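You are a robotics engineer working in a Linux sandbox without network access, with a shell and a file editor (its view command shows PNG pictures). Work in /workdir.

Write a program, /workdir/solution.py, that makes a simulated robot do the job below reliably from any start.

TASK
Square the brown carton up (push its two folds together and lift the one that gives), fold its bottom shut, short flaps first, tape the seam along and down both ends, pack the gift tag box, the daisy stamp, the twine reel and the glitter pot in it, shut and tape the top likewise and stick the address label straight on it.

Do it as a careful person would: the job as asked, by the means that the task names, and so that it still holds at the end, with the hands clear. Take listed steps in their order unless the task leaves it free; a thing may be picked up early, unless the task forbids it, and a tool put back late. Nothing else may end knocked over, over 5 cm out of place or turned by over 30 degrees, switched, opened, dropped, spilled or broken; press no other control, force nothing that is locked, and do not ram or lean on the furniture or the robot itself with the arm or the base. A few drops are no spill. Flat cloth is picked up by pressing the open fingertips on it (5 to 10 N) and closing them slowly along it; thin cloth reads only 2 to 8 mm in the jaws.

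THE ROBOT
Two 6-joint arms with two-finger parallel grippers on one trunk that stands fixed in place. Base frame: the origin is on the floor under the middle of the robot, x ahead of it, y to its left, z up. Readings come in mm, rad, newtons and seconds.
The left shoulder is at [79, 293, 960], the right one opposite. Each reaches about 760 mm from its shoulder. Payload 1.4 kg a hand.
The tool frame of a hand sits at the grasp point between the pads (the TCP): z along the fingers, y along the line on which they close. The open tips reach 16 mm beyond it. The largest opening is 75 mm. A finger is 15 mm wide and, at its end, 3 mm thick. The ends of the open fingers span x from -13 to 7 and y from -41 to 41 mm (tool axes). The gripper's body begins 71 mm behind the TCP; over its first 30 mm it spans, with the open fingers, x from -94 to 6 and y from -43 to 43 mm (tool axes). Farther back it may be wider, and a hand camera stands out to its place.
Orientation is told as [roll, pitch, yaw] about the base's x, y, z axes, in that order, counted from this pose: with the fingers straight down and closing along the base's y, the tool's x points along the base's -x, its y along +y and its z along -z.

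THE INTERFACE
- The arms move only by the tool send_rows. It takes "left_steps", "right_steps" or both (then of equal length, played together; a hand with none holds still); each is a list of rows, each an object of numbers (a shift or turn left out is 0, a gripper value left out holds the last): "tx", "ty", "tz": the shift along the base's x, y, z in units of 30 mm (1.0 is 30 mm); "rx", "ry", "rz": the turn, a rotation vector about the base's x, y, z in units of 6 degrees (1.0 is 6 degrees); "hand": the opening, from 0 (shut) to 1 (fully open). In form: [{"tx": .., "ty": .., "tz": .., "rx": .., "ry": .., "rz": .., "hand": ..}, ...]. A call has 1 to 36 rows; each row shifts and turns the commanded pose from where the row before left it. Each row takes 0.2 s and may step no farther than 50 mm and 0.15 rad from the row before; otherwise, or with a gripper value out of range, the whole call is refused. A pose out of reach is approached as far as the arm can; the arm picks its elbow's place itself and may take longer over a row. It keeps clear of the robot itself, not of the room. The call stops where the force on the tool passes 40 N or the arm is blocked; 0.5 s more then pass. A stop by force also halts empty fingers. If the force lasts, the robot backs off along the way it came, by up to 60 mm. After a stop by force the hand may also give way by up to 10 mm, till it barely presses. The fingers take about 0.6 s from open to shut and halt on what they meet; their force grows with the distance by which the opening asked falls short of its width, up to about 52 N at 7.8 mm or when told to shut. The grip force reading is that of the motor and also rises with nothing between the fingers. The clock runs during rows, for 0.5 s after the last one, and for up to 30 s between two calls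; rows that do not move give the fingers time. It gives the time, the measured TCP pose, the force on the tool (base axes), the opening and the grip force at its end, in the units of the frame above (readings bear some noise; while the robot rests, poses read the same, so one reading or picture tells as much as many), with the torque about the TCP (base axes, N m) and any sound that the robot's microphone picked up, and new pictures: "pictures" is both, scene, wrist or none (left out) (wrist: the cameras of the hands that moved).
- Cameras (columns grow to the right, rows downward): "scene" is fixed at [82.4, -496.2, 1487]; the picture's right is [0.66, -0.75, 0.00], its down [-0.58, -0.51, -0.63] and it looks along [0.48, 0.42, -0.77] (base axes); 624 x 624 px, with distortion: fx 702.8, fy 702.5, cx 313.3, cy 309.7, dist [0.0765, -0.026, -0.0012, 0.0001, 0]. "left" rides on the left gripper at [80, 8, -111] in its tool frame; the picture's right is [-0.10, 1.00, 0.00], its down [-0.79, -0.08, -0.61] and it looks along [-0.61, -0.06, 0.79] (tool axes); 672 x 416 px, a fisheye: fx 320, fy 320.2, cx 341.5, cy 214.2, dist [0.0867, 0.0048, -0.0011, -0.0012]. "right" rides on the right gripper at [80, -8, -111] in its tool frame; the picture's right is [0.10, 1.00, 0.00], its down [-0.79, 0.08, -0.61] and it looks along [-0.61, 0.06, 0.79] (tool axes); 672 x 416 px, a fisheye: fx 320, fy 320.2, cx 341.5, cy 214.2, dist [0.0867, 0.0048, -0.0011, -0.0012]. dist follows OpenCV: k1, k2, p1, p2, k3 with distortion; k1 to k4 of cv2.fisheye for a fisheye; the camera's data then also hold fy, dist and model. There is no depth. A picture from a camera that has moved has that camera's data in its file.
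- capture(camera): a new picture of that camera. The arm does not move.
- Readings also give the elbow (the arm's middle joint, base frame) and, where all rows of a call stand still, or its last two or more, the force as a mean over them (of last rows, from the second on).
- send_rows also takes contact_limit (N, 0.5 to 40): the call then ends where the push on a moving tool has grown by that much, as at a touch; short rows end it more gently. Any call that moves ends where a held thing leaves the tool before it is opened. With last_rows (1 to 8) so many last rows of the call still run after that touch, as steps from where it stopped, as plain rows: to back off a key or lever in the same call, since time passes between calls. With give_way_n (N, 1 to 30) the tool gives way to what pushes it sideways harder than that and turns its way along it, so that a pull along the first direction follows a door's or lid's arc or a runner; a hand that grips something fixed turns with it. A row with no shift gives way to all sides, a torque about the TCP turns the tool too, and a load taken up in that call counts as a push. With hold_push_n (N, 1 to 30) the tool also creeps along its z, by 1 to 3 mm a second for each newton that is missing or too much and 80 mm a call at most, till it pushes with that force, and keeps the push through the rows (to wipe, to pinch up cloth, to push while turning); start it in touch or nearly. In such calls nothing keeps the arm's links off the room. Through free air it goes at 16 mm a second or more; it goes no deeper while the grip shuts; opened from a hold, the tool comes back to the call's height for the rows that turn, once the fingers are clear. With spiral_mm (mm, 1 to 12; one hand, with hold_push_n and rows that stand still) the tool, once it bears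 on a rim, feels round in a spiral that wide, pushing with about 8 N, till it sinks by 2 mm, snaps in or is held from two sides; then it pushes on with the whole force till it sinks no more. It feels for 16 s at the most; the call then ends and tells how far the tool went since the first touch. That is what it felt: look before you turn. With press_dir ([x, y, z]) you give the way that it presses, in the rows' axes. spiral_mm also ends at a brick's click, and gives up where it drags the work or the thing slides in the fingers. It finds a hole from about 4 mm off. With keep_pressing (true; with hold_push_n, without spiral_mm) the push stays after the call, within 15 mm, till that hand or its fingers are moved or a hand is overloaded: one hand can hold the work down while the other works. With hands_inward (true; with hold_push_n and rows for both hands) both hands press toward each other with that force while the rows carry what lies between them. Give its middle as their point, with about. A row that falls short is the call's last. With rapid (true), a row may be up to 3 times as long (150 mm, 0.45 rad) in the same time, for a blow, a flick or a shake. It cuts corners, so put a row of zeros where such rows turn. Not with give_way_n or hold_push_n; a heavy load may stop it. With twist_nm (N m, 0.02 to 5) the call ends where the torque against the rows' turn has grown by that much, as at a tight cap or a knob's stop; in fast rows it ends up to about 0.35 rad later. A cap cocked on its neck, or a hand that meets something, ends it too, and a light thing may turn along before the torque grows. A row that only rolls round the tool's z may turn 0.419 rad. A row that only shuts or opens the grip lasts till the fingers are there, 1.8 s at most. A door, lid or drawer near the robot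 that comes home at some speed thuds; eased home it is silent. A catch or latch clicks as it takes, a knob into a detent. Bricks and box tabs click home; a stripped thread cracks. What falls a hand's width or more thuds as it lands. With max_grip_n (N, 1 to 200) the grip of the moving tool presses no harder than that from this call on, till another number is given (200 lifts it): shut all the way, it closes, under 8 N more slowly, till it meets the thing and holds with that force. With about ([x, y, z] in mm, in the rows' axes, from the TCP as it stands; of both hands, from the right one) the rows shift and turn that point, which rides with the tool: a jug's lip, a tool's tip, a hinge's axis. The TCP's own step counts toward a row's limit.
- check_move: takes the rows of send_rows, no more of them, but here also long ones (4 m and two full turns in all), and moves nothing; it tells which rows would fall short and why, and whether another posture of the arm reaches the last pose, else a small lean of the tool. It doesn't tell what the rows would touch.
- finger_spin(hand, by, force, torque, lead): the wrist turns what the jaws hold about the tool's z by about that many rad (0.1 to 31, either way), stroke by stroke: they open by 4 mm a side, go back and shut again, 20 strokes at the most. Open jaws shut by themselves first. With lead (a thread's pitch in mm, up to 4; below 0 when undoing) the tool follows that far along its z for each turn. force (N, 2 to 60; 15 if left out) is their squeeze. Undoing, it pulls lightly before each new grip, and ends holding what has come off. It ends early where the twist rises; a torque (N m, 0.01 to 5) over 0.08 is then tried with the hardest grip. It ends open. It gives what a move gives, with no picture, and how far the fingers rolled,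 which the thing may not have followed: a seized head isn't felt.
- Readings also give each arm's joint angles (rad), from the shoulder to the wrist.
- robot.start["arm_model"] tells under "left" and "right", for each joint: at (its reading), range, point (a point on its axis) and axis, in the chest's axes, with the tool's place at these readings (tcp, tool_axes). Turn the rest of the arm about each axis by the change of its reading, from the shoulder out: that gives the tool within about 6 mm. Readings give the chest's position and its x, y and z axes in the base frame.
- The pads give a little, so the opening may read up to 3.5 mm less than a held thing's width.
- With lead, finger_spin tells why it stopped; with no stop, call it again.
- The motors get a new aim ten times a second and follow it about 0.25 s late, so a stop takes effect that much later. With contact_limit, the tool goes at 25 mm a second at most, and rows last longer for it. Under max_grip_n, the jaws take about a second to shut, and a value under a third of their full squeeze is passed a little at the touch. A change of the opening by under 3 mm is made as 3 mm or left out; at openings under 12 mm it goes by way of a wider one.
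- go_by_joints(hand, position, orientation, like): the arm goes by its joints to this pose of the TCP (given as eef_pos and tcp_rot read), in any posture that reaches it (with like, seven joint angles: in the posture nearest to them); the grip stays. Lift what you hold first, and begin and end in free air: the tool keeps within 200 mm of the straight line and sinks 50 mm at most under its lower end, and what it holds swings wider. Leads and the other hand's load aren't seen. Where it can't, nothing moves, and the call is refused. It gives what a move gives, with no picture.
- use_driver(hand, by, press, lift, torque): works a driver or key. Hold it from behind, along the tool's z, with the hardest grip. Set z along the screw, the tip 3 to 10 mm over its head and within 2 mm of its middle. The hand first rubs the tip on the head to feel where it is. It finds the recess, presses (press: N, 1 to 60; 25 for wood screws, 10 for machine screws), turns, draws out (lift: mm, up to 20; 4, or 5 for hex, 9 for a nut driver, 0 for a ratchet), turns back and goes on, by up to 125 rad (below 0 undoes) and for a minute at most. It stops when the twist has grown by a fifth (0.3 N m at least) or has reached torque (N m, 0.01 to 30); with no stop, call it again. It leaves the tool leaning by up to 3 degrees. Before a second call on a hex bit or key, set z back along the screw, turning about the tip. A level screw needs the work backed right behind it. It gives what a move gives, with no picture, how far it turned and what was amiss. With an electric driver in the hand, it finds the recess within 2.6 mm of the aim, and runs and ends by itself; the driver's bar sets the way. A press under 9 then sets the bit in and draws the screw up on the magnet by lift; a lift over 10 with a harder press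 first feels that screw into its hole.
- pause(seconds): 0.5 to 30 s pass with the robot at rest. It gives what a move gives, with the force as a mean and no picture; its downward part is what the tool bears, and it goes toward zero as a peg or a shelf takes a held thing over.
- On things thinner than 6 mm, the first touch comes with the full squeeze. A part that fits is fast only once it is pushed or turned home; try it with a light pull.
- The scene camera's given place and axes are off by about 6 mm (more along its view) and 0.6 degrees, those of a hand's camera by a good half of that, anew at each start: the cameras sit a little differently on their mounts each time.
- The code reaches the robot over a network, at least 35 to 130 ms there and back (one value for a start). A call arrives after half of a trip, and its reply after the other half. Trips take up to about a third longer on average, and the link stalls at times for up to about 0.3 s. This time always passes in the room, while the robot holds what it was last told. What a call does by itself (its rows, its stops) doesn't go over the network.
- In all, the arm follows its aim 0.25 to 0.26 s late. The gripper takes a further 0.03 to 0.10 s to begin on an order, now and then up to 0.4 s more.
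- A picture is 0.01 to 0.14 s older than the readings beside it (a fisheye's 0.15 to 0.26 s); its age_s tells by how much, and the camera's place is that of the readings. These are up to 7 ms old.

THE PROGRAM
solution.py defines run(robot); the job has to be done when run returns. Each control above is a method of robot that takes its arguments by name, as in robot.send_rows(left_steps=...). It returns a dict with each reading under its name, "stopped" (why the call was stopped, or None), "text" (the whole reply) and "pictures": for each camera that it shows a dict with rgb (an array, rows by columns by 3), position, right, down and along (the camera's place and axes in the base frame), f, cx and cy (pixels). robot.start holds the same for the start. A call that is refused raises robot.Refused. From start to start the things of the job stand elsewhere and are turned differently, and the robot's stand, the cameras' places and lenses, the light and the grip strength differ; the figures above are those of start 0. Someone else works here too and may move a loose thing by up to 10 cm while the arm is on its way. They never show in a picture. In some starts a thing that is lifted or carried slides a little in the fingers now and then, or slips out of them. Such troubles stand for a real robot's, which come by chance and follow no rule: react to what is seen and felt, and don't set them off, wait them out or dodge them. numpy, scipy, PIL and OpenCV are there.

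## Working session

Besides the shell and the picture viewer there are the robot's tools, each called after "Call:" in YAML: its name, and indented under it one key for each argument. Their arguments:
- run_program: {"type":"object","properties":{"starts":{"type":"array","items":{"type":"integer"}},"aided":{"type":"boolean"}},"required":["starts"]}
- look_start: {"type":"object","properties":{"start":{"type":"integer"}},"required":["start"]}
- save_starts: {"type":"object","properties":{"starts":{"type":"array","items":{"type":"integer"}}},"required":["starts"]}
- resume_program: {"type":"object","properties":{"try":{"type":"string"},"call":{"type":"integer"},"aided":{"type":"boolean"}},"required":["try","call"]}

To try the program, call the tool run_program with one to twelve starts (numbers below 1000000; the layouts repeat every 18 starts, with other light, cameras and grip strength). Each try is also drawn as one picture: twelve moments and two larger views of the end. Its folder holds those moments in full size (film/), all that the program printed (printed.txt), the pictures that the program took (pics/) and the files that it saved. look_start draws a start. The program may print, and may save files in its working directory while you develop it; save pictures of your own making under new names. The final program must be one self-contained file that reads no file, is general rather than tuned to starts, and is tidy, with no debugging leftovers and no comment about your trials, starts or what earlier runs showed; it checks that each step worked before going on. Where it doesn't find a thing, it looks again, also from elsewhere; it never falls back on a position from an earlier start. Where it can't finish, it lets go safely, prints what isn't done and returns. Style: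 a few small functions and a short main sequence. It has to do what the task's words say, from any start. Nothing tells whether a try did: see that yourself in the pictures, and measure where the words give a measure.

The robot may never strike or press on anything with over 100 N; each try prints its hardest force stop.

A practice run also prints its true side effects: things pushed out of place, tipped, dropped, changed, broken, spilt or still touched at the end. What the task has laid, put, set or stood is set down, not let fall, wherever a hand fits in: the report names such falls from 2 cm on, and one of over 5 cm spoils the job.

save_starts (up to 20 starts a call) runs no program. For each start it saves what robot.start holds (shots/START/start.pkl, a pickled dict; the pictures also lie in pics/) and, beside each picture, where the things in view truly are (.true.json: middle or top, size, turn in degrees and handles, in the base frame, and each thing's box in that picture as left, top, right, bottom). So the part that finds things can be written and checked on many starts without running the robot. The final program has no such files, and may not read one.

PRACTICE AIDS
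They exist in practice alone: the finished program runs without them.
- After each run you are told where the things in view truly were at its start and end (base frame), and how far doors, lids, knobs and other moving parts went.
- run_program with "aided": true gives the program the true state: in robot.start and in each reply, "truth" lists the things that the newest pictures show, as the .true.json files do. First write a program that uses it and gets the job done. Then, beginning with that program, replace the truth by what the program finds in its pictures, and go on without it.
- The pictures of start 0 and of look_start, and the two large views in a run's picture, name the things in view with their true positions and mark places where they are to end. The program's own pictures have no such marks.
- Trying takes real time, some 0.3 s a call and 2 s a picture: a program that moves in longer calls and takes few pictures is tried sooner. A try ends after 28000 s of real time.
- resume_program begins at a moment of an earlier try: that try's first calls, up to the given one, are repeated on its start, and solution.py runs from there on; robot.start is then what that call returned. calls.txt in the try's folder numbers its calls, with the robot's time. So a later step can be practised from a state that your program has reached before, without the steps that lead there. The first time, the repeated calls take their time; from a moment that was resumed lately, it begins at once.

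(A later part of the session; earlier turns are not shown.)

View /workdir/v/a.png

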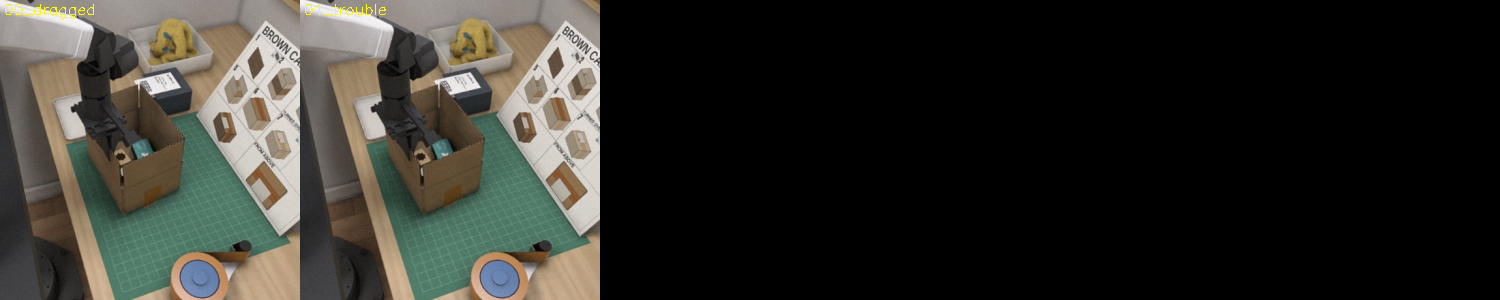

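```bash
cd /workdir; ls; wc -l src/*.py dev/*.py; cat build.sh; cat go.sh; cat src/a_geom.py src/b_arm.py
```

```text
__pycache__
build.sh
dev
go.sh
lg.sh
pics
runs
shots
solution.py
src
start0
truthtab.py
v
   121 src/a_geom.py
   160 src/b_arm.py
   114 src/b_room.py
   144 src/c_rig.py
   161 src/d_mat.py
    58 src/e_cal.py
    93 src/e_find.py
   344 src/f_carton.py
   153 src/g_gun.py
    97 src/h_pack.py
    31 dev/common.py
    33 dev/d1.py
    14 dev/d2.py
    69 dev/dry.py
    28 dev/e1.py
    18 dev/e2.py
    13 dev/e3.py
    12 dev/e4.py
    26 dev/e5.py
    20 dev/e6.py
    74 dev/e7.py
    29 dev/e8.py
    29 dev/e_cal.py
    58 dev/fake.py
   157 dev/harness.py
     9 dev/kfit.py
    16 dev/sheet.py
    14 dev/t1.py
    25 dev/t10.py
    18 dev/t11.py
     9 dev/t12.py
    12 dev/t13.py
    11 dev/t14.py
    16 dev/t15.py
    24 dev/t16.py
    27 dev/t17.py
    13 dev/t18.py
    13 dev/t19.py
    17 dev/t2.py
     7 dev/t20.py
    16 dev/t21.py
    16 dev/t22.py
    17 dev/t23.py
    15 dev/t3.py
    16 dev/t30.py
     5 dev/t31.py
    30 dev/t32.py
    21 dev/t33.py
    17 dev/t34.py
    11 dev/t35.py
    15 dev/t36.py
    20 dev/t37.py
     8 dev/t38.py
     7 dev/t4.py
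    17 dev/t5.py
    20 dev/t6.py
    40 dev/t7.py
    17 dev/t8.py
    28 dev/t9.py
  2623 total
#!/bin/bash
# usage: build.sh experiment [checkpoint file]
cd /workdir; cat src/[a-y]*.py dev/harness.py $1 > solution.py
if [ -n "$2" ]; then echo "CK = '$(base64 -w0 $2)'" >> solution.py; grep "CHECKPOINT $(basename $2 .pkl | cut -c4-) " $(dirname $2)/log.txt; else echo "CK = ''" >> solution.py; fi
python3 -m py_compile solution.py
#!/bin/bash
# log of the last run, and its snapshots as one sheet
cd /workdir; d=$(ls -dt runs/*|head -1); grep -c "OUT OF" $d/log.txt; ./lg.sh ${F:-f} | grep -v "${V:-choose\|pair\|OUT OF}" | tail -${N:-60}; tail -3 $d/printed.txt
cd dev; python3 sheet.py last "$1" ${2:-60,100,540,580} ${3:-300} ${4:-4} >/dev/null 2>&1 || python3 -c "
import cv2,numpy as np;cv2.imwrite('/workdir/v/a.png',np.zeros((8,8,3),np.uint8))"
import itertools

import cv2
import numpy as np
from scipy import ndimage, stats
from scipy.optimize import least_squares
from scipy.spatial import cKDTree
from scipy.spatial.transform import Rotation

TABLE = 740.0
X, Y, Z = np.eye(3)
DOWN = np.diag([-1.0, 1.0, -1.0])


class Trouble(Exception):
    """A step could not be done."""


# ---------------------------------------------------------------- geometry

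def vec(*values):
    return np.array(values, float)


def unit(v):
    return v / np.linalg.norm(v, axis=-1, keepdims=True)


def turn(axis, degrees):
    """The rotation about an axis by one angle, or by each of many."""
    K, a = np.cross(np.eye(3), axis), np.radians(degrees)[..., None, None]
    return np.eye(3) + np.sin(a) * K + (1 - np.cos(a)) * (K @ K)


def rotvec(R):
    return Rotation.from_matrix(R).as_rotvec()


def pose(p=(0, 0, 0), R=np.eye(3)):
    T = np.zeros(np.broadcast_shapes(np.shape(p)[:-1], R.shape[:-2]) + (4, 4))
    T[..., :3, :3], T[..., :3, 3], T[..., 3, 3] = R, p, 1
    return T


def inv(T):
    return np.linalg.inv(T)


def apply(T, points):
    return np.asarray(points, float) @ T[:3, :3].T + T[:3, 3]


def nudge(six):
    """The small motion given by a shift (mm) and a rotation vector (rad)."""
    return pose(six[:3], Rotation.from_rotvec(six[3:6]).as_matrix())


def flat_pose(x, y, degrees, z=TABLE):
    return pose((x, y, z), turn(Z, degrees))


def heading(T):
    return np.degrees(np.arctan2(T[1, 0], T[0, 0]))


def wrap(degrees, period=360):
    return (degrees + period / 2) % period - period / 2


class View:
    """A picture with the lens and the place of its camera."""

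    def __init__(self, picture, T=None):
        self.rgb = picture["rgb"]
        self.focal = vec(picture["f"], picture["fy"])
        self.centre = vec(picture["cx"], picture["cy"])
        self.dist = np.array(picture["dist"], float)
        self.fisheye = picture["model"] == "fisheye"
        axes = np.column_stack([picture[k] for k in ("right", "down", "along")])
        self.told = pose(picture["position"], Rotation.from_matrix(axes).as_matrix())
        self.T = self.told if T is None else T

    def project(self, points, T=None):
        """Pixels of points; those behind the camera land far outside the picture."""
        p = apply(inv(self.T if T is None else T), points)
        x, y, z = p[..., 0], p[..., 1], p[..., 2]
        k = self.dist
        if self.fisheye:
            r = np.hypot(x, y) + 1e-9
            a = np.arctan2(r, z)
            s = a * (1 + k[0] * a**2 + k[1] * a**4 + k[2] * a**6 + k[3] * a**8) / r
            u, v, seen = x * s, y * s, a < 1.35
        else:
            x, y = x / np.maximum(z, 1), y / np.maximum(z, 1)
            r2 = x * x + y * y
            s = 1 + k[0] * r2 + k[1] * r2**2 + k[4] * r2**3
            u = x * s + 2 * k[2] * x * y + k[3] * (r2 + 2 * x * x)
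            v = y * s + k[2] * (r2 + 2 * y * y) + 2 * k[3] * x * y
            seen = r2 < 1.2
        return np.where(seen[..., None], np.stack([u, v], -1) * self.focal + self.centre, -9999.0)

    def rays(self, pixels):
        K = vec(self.focal[0], 0, self.centre[0], 0, self.focal[1], self.centre[1], 0, 0, 1).reshape(3, 3)
        undistort = cv2.fisheye.undistortPoints if self.fisheye else cv2.undistortPoints
        xy = undistort(np.asarray(pixels, float).reshape(-1, 1, 2), K, self.dist).reshape(-1, 2)
        return unit(np.column_stack([xy, np.ones(len(xy))])) @ self.T[:3, :3].T

    def at_height(self, pixels, z):
        d = self.rays(pixels)
        return self.T[:3, 3] + d * ((z - self.T[2, 3]) / d[:, 2:])

    def sample(self, image, points, T=None):
        px = self.project(points, T).astype(np.float32)
        px = px.reshape(px.shape[0], -1, 2)
        out = cv2.remap(image, px[..., 0], px[..., 1], cv2.INTER_LINEAR)
        return out.reshape(np.shape(points)[:-1] + image.shape[2:])

    def rectify(self, image, plane, xs, ys):
        """The image as it falls on the x-y plane of a frame: rows follow ys, columns xs."""
        gx, gy = np.meshgrid(xs, ys)
        return self.sample(image, apply(plane, np.stack([gx, gy, 0 * gx], -1)))


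# ---------------------------------------------------------------- arms

LINKS = vec([0, 0, 0], [20, 0, 0], [0, 0, 264], [245, 0, 60], [74, 0, 0], [0, 0, 0])
AXES = vec(Z, Y, Y, Y, Z, X)
FLANGE = pose((166.3, 0, -44), vec([0, 0, 1], [0, 1, 0], [-1, 0, 0]))
LOW = vec(-2.5, -1.536, -1.536, -1.536, -1.536, -2.06)
HIGH = vec(2.5, 2.06, 1.483, 1.536, 1.536, 2.06)
MASSES = vec(0, 1.3, 0.9, 0.46, 0.35, 0.8)
CENTRES = vec([0, 0, 0], [0, 0, 132], [125, 0, 55], [60, 0, 0], [10, 0, 0], [80, 0, 0])
SAG = np.radians([0.07, 0.07, 0.06, 0.3, 0.45, 0.45])
STIFFNESS = vec(80, 80, 80, 10, 10, 10)
FRICTION = np.radians([0.22, 0.55, 0.4, 0.4, 0.35, 0.35])
TIP = vec(-3, 0, 16)
# Spread of an arm's unknowns: joint offsets, camera mount, stand, sag.
SPREAD = np.r_[np.radians([0.4, 0.4, 0.4, 2.5, 2.5, 2.5]), [2.5] * 3, [0.005] * 3, 15, 15, 3, 0.001, 0.001, 0.006, SAG * 0.3]


class Arm:
    """One arm: its kinematics, the errors of its readings and the pose that it was last told."""

    def __init__(self, side):
        self.side = side
        self.sign = 1 if side == "right" else -1
        self.base = vec(60, -300 * self.sign, 960)
        self.aim = None
        self.opening = 1.0
        self.errors = np.zeros(len(SPREAD))
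        self.goal, self.push, self.point = None, np.zeros(3), TIP
        self.weight, self.weight_at = 0.0, TIP
        self.slack = np.zeros(6)
        self.held = np.zeros((0, 4))

    def read(self, reply):
        def get(name):
            return np.array(reply[f"{self.side}_{name}"], float)

        self.reading = pose(get("eef_pos"), Rotation.from_euler("xyz", get("tcp_rot")).as_matrix() @ DOWN)
        self.force, self.width = get("wrist_force"), float(get("gripper_width"))
        q = get("joint angles")
        self.q = vec(self.sign * q[0], q[1], q[3] - np.pi / 2, q[4], self.sign * (np.pi / 2 - q[5]), self.sign * q[6])
        if self.aim is None:
            self.aim = self.goal = self.reading
            self.wanted = self.q

    def frames(self, q):
        """The poses of the six links and of the tool."""
        out = [pose(self.base)]
        for k in range(6):
            out.append(out[-1] @ pose(LINKS[k], turn(AXES[k], np.degrees(q[..., k]))))
        return out[1:] + [out[-1] @ FLANGE]

    def joints(self, T):
        """Joint angles for tool poses, and their least distance from a limit (negative: out of reach)."""
        W = T @ inv(FLANGE)
        x, y, z = np.moveaxis(W[..., :3, 3] - self.base, -1, 0)
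        yaw = np.arctan2(y, x)
        R = turn(Z, -np.degrees(yaw)) @ W[..., :3, :3]
        swing = np.arcsin(np.clip(R[..., 1, 0], -1, 1))
        pitch = (np.arctan2(-R[..., 2, 0], R[..., 0, 0]) + np.pi / 2) % (2 * np.pi) - np.pi / 2
        roll = np.arctan2(-R[..., 1, 2], R[..., 1, 1])
        r, h = np.hypot(x, y) - 20 - 74 * np.cos(pitch), z + 74 * np.sin(pitch)
        upper, fore, span = 264.0, np.hypot(245, 60), np.hypot(r, h)
        bend = np.arccos(np.clip((span**2 - upper**2 - fore**2) / (2 * upper * fore), -1, 1))
        shoulder = np.arctan2(r, h) - np.arctan2(fore * np.sin(bend), upper + fore * np.cos(bend))
        elbow = bend - np.arctan2(245, 60)
        q = np.stack([yaw, shoulder, elbow, pitch - shoulder - elbow, swing, roll], -1)
        low, high = LOW + np.maximum(self.errors[:6], 0), HIGH + np.minimum(self.errors[:6], 0)
        return q, np.minimum(np.minimum(q - low, high - q).min(-1), (upper + fore - 2 - span) / 100)

    def weight_torques(self, q):
        frames = np.array(self.frames(q)[:6])
        centres = np.einsum("nij,nj->ni", frames[:, :3, :3], CENTRES) + frames[:, :3, 3]
        outer = np.triu(np.ones((6, 6))) * MASSES
        moments = outer @ centres - outer.sum(1)[:, None] * frames[:, :3, 3]
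        return np.einsum("ni,nij,nj->n", np.cross(moments, -0.00981 * Z), frames[:, :3, :3], AXES)

    def true(self, told=None, errors=None):
        """Where the tool really is when it reads the pose told."""
        e = self.errors if errors is None else errors
        q = self.joints(self.reading if told is None else told)[0]
        T = self.frames(q + e[:6] + (SAG + e[18:]) * self.weight_torques(q))[-1]
        return pose(self.base) @ nudge(e[12:18]) @ pose(-self.base) @ T

    def told(self, T):
        """The reading at which the tool really has the pose T."""
        told = T
        for _ in range(3):
            told = told @ inv(self.true(told)) @ T
        return told

    def torques(self, q):
        """The joint torques (N m) that the push and the thing held ask for."""
        return (self.levers(q, self.point) @ self.push + self.levers(q, self.weight_at) @ Z * self.weight) / 1000

    def command(self, T, push):
        """The pose to tell, so that the soft joints bring the tool to T and it pushes there with this force."""
        q = self.joints(self.told(T))[0]
        self.slack = np.clip(self.slack + 4 * (q - self.wanted), -FRICTION, FRICTION)
        self.goal, self.push, self.wanted = T, push, q
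        if push.any():
            self.push = push * min(self.strength(q, unit(push)) / np.linalg.norm(push), 1)
        return self.frames(q + self.slack + self.torques(q) * (1 / STIFFNESS + SAG))[-1]

    def levers(self, q, point):
        """How a point of the tool moves (mm) as each joint turns."""
        frames = np.stack(self.frames(q), -3)
        axes = np.einsum("...nij,nj->...ni", frames[..., :6, :3, :3], AXES)
        return np.cross(axes, (frames[..., 6:, :3, :3] @ point + frames[..., 6:, :3, 3]) - frames[..., :6, :3, 3])

    def strength(self, q, way):
        """The hardest push (N) for which the hand does not trail its command so far that the arm counts as blocked."""
        turns = self.levers(q, self.point) @ way * (1 / STIFFNESS + SAG) / 1000
        give = np.linalg.norm(np.einsum("...n,...ni->...i", turns, self.levers(q, np.zeros(3))), axis=-1)
        return 68 / np.maximum(give - 2.5, 2.3)

    def accept(self):
        """Takes the place at which the hand has come to rest in free air as the one that was asked for."""
        self.goal, self.push = self.now(), np.zeros(3)
        self.wanted = self.joints(self.told(self.goal))[0]
        self.aim = self.command(self.goal, self.push)

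    def now(self):
        """Where the tool really is, with the give of the links under its load."""
        return self.true(self.frames(self.q - SAG * self.torques(self.q))[-1])

    def lag(self):
        """How far the working point is short of its goal, and the further push that would take it there."""
        levers = self.levers(self.q, self.point)
        short = apply(self.goal, self.point) - apply(self.now(), self.point)
        return short, np.linalg.solve(levers.T * (1 / STIFFNESS + SAG) @ levers / 1000 + np.eye(3), short)

    def camera(self, view, reading, errors=None):
        e = self.errors if errors is None else errors
        return self.true(reading, e) @ inv(reading) @ view.told @ nudge(e[6:12])

    def margin(self, T):
        return self.joints(T)[1]

    def bearing(self, p):
        return np.degrees(np.arctan2(p[1] - self.base[1], p[0] - self.base[0]))


def facing(along, camera_side):
    """The tool's axes with the fingers along one direction and the camera on the given side."""
    z = unit(vec(*along))
    x = unit(camera_side - z * (z @ camera_side))
    return np.column_stack([x, np.cross(z, x), z])


def tip_at(point, R):
    return pose(point - R @ TIP, R)


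def touch(points, normals, R):
    """Poses in which the end of the shut fingers lies on surfaces, and how steeply the fingers' sides rise from them."""
    x, y, z = np.moveaxis(np.einsum("...ij,...i->...j", R, normals), -1, 0)
    corner = np.stack([10 * np.tanh(5 * x), 3 * np.tanh(5 * y), 0 * z], -1)
    return tip_at(points + np.einsum("...ij,...j->...i", R, corner), R), -z - 0.75 * np.maximum(x, 0) - 0.2 * np.abs(y)
```

```bash
cd /workdir; cat src/b_room.py src/c_rig.py
```

```text
# ---------------------------------------------------------------- keeping clear

# Balls (x, y, z, radius) that cover the arm: one open finger, the hand, the wrist and the two long links.
FINGER = vec([-7, 2, 13, 3], [3, 2, 13, 3], [-13, 3, 3, 4], [2, 3, 3, 5], [-21, 5, -9, 6], [1, 5, -9, 6], [-10, 6, -16, 7],
             [-33, 7, -25, 8], [-1, 7, -25, 8], [-18, 8, -32, 9], [-48, 10, -42, 11], [-3, 10, -42, 11], [-26, 12, -52, 13],
             [-80, 13, -62, 14], [-56, 14, -62, 15], [-6, 14, -62, 15])
HAND = vec(*[[x, y, -78, 18] for x in (-79, -44, -9) for y in (-30, 0, 30)], [-84, 0, -102, 16], [-44, 0, -108, 31], [-44, 0, -138, 31],
           [0, 0, -124, 9], [20, 0, -124, 9], [40, 0, -124, 9], [60, 0, -124, 9], [87, 0, -123, 22])
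WRIST = vec([0, 0, 0, 42], [45, 0, 10, 42], [55, 0, 65, 45])
FOREARM = vec([0, 0, 0, 50], [60, 0, 55, 40], [120, 0, 60, 38], [180, 0, 60, 38])
UPPER_ARM = vec([0, 0, 70, 45], [0, 0, 135, 45], [0, 0, 200, 45])


def balls(arm, q, opening=None):
    """Centres and radii of the balls that cover an arm and what it holds."""
    parts = {6: np.vstack([FINGER, FINGER * (1, -1, 1, 1), HAND, arm.held]), 3: WRIST, 2: FOREARM, 1: UPPER_ARM}
    frames = arm.frames(q)
    centres = [part[:, :3] @ np.swapaxes(frames[k][..., :3, :3], -1, -2) + frames[k][..., None, :3, 3] for k, part in parts.items()]
    apart = 37.5 * np.asarray(arm.opening if opening is None else opening)[..., None, None] * frames[6][..., None, :3, 1]
    centres[0][..., :32, :] += apart * np.repeat((1, -1), 16)[:, None]
    return np.concatenate(centres, -2), np.concatenate([part[:, 3] for part in parts.values()])


def block(T, low, high):
    """A box between two corners in a frame."""
    low, high = vec(*low), vec(*high)
    return inv(T @ pose((low + high) / 2)).astype(np.float32), np.abs(high - low).astype(np.float32) / 2


def distances(points, blocks):
    """Signed distance of each point from the nearest block."""
    points, least = points.astype(np.float32), np.float32(1e3)
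    for T, half in blocks:
        beyond = np.abs(points @ np.swapaxes(T[..., :3, :3], -1, -2) + T[..., None, :3, 3]) - half
        outside = np.maximum(beyond, 0)
        deepest = np.maximum(np.maximum(beyond[..., 0], beyond[..., 1]), beyond[..., 2])
        least = np.minimum(least, np.sqrt(np.einsum("...i,...i", outside, outside)) + np.minimum(deepest, 0))
    return least


def arm_blocks(arm, T=None, opening=None):
    """Blocks that cover an arm, for the other one to avoid."""
    frames = arm.frames(arm.joints(arm.goal if T is None else T)[0])
    wide = 37.5 * (arm.opening if opening is None else opening)
    return [block(frames[6], (-25, -wide - 8, -12), (8, wide + 8, 16)), block(frames[6], (-55, -wide - 20, -45), (8, wide + 20, -12)),
            block(frames[6], (-94, -wide - 30, -112), (8, wide + 30, -45)), block(frames[6], (-75, -30, -166), (-13, 30, -112)),
            block(frames[6], (-13, -20, -142), (105, 20, -104)), block(frames[3], (-38, -38, -38), (98, 38, 105)),
            block(frames[2], (-40, -38, 0), (245, 38, 98)), block(frames[1], (-45, -45, 0), (45, 45, 300))]


def room_left(arm, q, blocks, opening=None, touching=False):
    """The least gap between an arm and the blocks. At work, the fingertips may touch and the rest needs ever more room."""
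    centres, radii = balls(arm, q, opening)
    if touching:
        radii = radii + np.r_[np.tile(np.clip((4 - FINGER[:, 2]) * 0.1, -8, 6) - 12 * (FINGER[:, 2] > 0), 2), np.full(len(radii) - 32, 6)]
    return (distances(centres, blocks) - radii).min(-1)


def orientations(step=15):
    """Tool axes in all directions that point level or downward, each at all rolls."""
    leans = [turn(Z, spin) @ turn(Y, -lean) @ turn(Z, -spin) for lean in range(0, 106, step * 2 // 3)
             for spin in np.linspace(0, 360, int(360 / step * np.sin(np.radians(lean))) + 1, endpoint=False)]
    return (np.array(leans)[:, None] @ turn(Z, np.arange(0, 360, step)) @ DOWN).reshape(-1, 3, 3)


ORIENTATIONS = orientations()
DOWNWARD = ORIENTATIONS[ORIENTATIONS[:, 2, 2] < -0.3]
TURNS, NEIGHBOURS = cKDTree(DOWNWARD.reshape(-1, 9)).query(DOWNWARD.reshape(-1, 9), 19)
TURNS = 15 * TURNS**2


def rate(arm, paths, blocks, opening=None, touching=True):
    """Marks for paths (path, step, pose) by their distance from the joints' limits and from things: below 0 is no good."""
    q, margin = arm.joints(paths)
    marks = (margin.min(1) - 0.04) * 60
    marks[np.abs(np.diff(q, axis=1)).max((1, 2), initial=0) > 1.5] = -99
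    good = marks > 0
    if good.any():
        gaps = room_left(arm, q[good], blocks, opening, touching).min(1)
        worst = np.minimum(marks[good], gaps)
        marks[good] = np.where(worst < 0, worst, 1 / (1 / (marks[good] + 1e-3) + 1 / (np.abs(gaps) + 1e-3) + 0.05))
    return marks


def route(arm, goal, blocks, want=14):
    """Joint angles on a clear way from where the arm is to the goal: direct, or by one or two places in between."""
    start, end = arm.joints(arm.goal)[0], arm.joints(goal)[0]
    ends = room_left(arm, np.array([start, end]), blocks)
    shares, spread = np.linspace(0, 1, 17)[:, None], 0

    def clear(a, b):
        q = a[..., None, :] + shares * (b - a)[..., None, :]
        need = np.minimum(*[least - 2 + 40 * np.abs(q - at).max(-1) for least, at in zip(ends, (start, end))])
        return (room_left(arm, q, blocks) > np.minimum(need, want * (1 - spread))).all(-1)

    if clear(start, end):
        return [end]
    rng = np.random.default_rng(0)
    for spread in (0.1, 0.2, 0.3, 0.45, 0.6):
        hands = arm.frames(start + rng.choice((0, 0, 0.2, 0.5, 0.8, 1, 1), (240, 1)) * (end - start))[-1]
        lifts = rng.normal(0, 100 * spread, (240, 3)) + rng.random((240, 1)) * (120 + 300 * spread) * Z
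        turns = Rotation.from_rotvec(rng.normal(0, spread, (240, 3))).as_matrix()
        vias, margin = arm.joints(pose(lifts) @ hands @ pose(-60 * rng.random((240, 1)) * Z, turns))
        vias = vias[margin > 0.08]
        vias = vias[room_left(arm, vias, blocks) > want * (1 - spread)]
        firsts, lasts = vias[clear(start, vias)], vias[clear(vias, end)]
        ways = [(a, b) for a in firsts for b in lasts]
        ways.sort(key=lambda way: np.linalg.norm(np.diff([start, *way, end], axis=0) * (2, 2, 2, 1, 1, 0.5), axis=1).sum())
        for a, b in ways[:80]:
            if clear(a, b):
                return [a, b, end]
    raise Trouble(f"the {arm.side} arm found no clear way")


# ---------------------------------------------------------------- moving

def between(A, B, share):
    R = Rotation.from_rotvec(share * rotvec(B[:3, :3] @ A[:3, :3].T)).as_matrix() @ A[:3, :3]
    return pose(A[:3, 3] + share * (B[:3, 3] - A[:3, 3]), R)


def gap(A, B):
    """Distance (mm) and angle (degrees) from one pose to another."""
    return np.linalg.norm(B[:3, 3] - A[:3, 3]), np.degrees(np.linalg.norm(rotvec(B[:3, :3] @ A[:3, :3].T)))


def row(A, B, opening):
    step = [*(B[:3, 3] - A[:3, 3]) / 30, *np.degrees(rotvec(B[:3, :3] @ A[:3, :3].T)) / 6, opening]
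    return dict(zip(("tx", "ty", "tz", "rx", "ry", "rz", "hand"), map(float, step)))


class Rig:
    """The robot with both arms."""

    def __init__(self, robot):
        self.robot = robot
        self.left, self.right = self.arms = Arm("left"), Arm("right")
        self.mat = self.scene_camera = None
        self.room = {}
        self.take(robot.start)

    def take(self, reply):
        self.reply = reply
        for arm in self.arms:
            arm.read(reply)

    def play(self, tracks, **options):
        """Sends poses, one a row, for one or both arms. Returns why it was stopped, if it was."""
        rows = {arm: [] for arm in tracks}
        for poses in zip(*tracks.values()):
            n = int(np.max([gap(arm.aim, T) / vec(48, 8.3) for arm, T in zip(tracks, poses)])) + 1
            for arm, T in zip(tracks, poses):
                rows[arm] += [row(between(arm.aim, T, k / n), between(arm.aim, T, (k + 1) / n), arm.opening) for k in range(n)]
                arm.aim = T
        for first in range(0, len(rows[arm]), 36):
            self.take(self.robot.send_rows(**{arm.side + "_steps": rows[arm][first:first + 36] for arm in tracks}, **options))
            if self.reply["stopped"]:
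                for arm in self.arms:
                    arm.push = np.zeros(3)
                    arm.accept()
                    arm.aim = arm.reading
                return self.reply["stopped"]
        return None

    def follow(self, paths, speed=30, **options):
        """Moves arms through true poses, each alone or with the force to push with, at speed mm a row."""
        tracks = {arm: [] for arm in paths}
        for goals in zip(*paths.values()):
            goals = [goal if isinstance(goal, tuple) else (goal, np.zeros(3)) for goal in goals]
            far = np.max([(*gap(arm.goal, T), np.linalg.norm(push - arm.push)) for arm, (T, push) in zip(paths, goals)], axis=0)
            n = int(max(far[0] / speed, far[1] / min(speed / 3, 6.5), far[2] / 3)) + 1
            for arm, (T, push) in zip(paths, goals):
                start, before = arm.goal, arm.push
                tracks[arm] += [arm.command(between(start, T, k / n), before + (push - before) * k / n) for k in range(1, n + 1)]
        for arm in tracks:
            worst = min(tracks[arm], key=arm.margin)
            if arm.margin(worst) < -0.05:
                note("OUT OF REACH", arm.side, arm.margin(worst), worst[:3, 3], arm.joints(worst)[0])
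        return self.play(tracks, **options)

    def move(self, goals, speed=30, within=None):
        """Moves hands through free air, and goes on correcting till they are within so many mm."""
        for _ in range(4):
            stopped = self.follow({arm: [T] for arm, T in goals.items()}, speed)
            for arm in goals:
                arm.accept()
            if stopped or not within or all(gap(arm.goal, T)[0] < within for arm, T in goals.items()):
                return stopped

    def work(self, paths, speed=10, within=5, most=7, log=None):
        """Follows paths of (pose, push) against a resistance, mending each push by up to so many newtons as the hand lags."""
        extras = {arm: np.zeros(3) for arm in paths}
        for goals in zip(*paths.values()):
            for _ in range(3):
                stopped = self.follow({arm: [(T, push + extras[arm])] for arm, (T, push) in zip(paths, goals)}, speed)
                if stopped:
                    raise Trouble(f"a hand was stopped at work: {stopped}")
                lags = {arm: arm.lag() for arm in paths}
                log and log()
                for arm, (_, more) in lags.items():
                    extras[arm] = (extras[arm] + 0.8 * more) / max(np.linalg.norm(extras[arm] + 0.8 * more) / most, 1)
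                if all(np.linalg.norm(short) < within for short, _ in lags.values()):
                    break
            log or brief(self, *[x for arm in paths for x in (arm.side[0], lags[arm][0], arm.push)])
        return max(np.linalg.norm(short) for short, _ in lags.values())

    def other(self, arm):
        return self.arms[arm is self.left]

    def fixtures(self, *things):
        """The blocks of the room, with these further ones."""
        return [part for group in self.room.values() for part in group] + list(things)

    def around(self, arm, *things):
        """All that an arm has to keep clear of: the room, the other arm and these blocks."""
        return self.fixtures(*arm_blocks(self.other(arm)), *things)

    def travel(self, arm, goal, things=(), speed=40, within=None):
        """Takes a hand to a pose by a clear way."""
        q, path = arm.joints(arm.goal)[0], []
        for via in route(arm, goal, self.around(arm, *things)):
            count = int(np.abs(via - q).max() / 0.04) + 1
            poses = arm.frames(q + (via - q) * np.linspace(0, 1, count + 1)[1:, None])[-1]
            for T, following in zip(poses, [*poses[1:], None]):
                far = following is None or gap(path[-1] if path else arm.goal, following) / vec(speed, 6.5)
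                if np.max(far) >= 1:
                    path.append(T)
            q = via
        stopped = self.follow({arm: path}, speed)
        arm.accept()
        if stopped:
            raise Trouble(f"the {arm.side} arm was stopped on its way: {stopped}")
        if within and gap(arm.goal, goal)[0] > within:
            self.move({arm: goal}, within=within)

    def grip(self, openings, rows=3, **options):
        for arm, opening in openings.items():
            arm.opening = opening
        return self.play({arm: [arm.aim] * rows for arm in openings}, **options)

    def park(self, *arms):
        self.move({arm: pose((270, -arm.sign * 300, 1010), turn(Y, -15) @ DOWN) for arm in arms}, speed=45)

    def rest(self, arm, things=()):
        """Takes a hand out of the way: to the clear place that lies farthest to its own side."""
        poses = np.array([pose(arm.base, turn(Z, -arm.sign * out)) @ pose((220, 0, 70), turn(Y, -20) @ DOWN) for out in range(60, -21, -10)])
        gaps = room_left(arm, arm.joints(poses)[0], self.around(arm, *things))
        self.travel(arm, poses[np.argmax(np.minimum(gaps, 40))], things)

    def look(self, arm=None):
        if arm is None:
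            return View(self.robot.capture(camera="scene")["pictures"]["scene"], self.scene_camera)
        self.take(self.robot.pause(seconds=0.5))
        view = View(self.robot.capture(camera=arm.side)["pictures"][arm.side])
        view.T = arm.camera(view, arm.reading)
        return view
```

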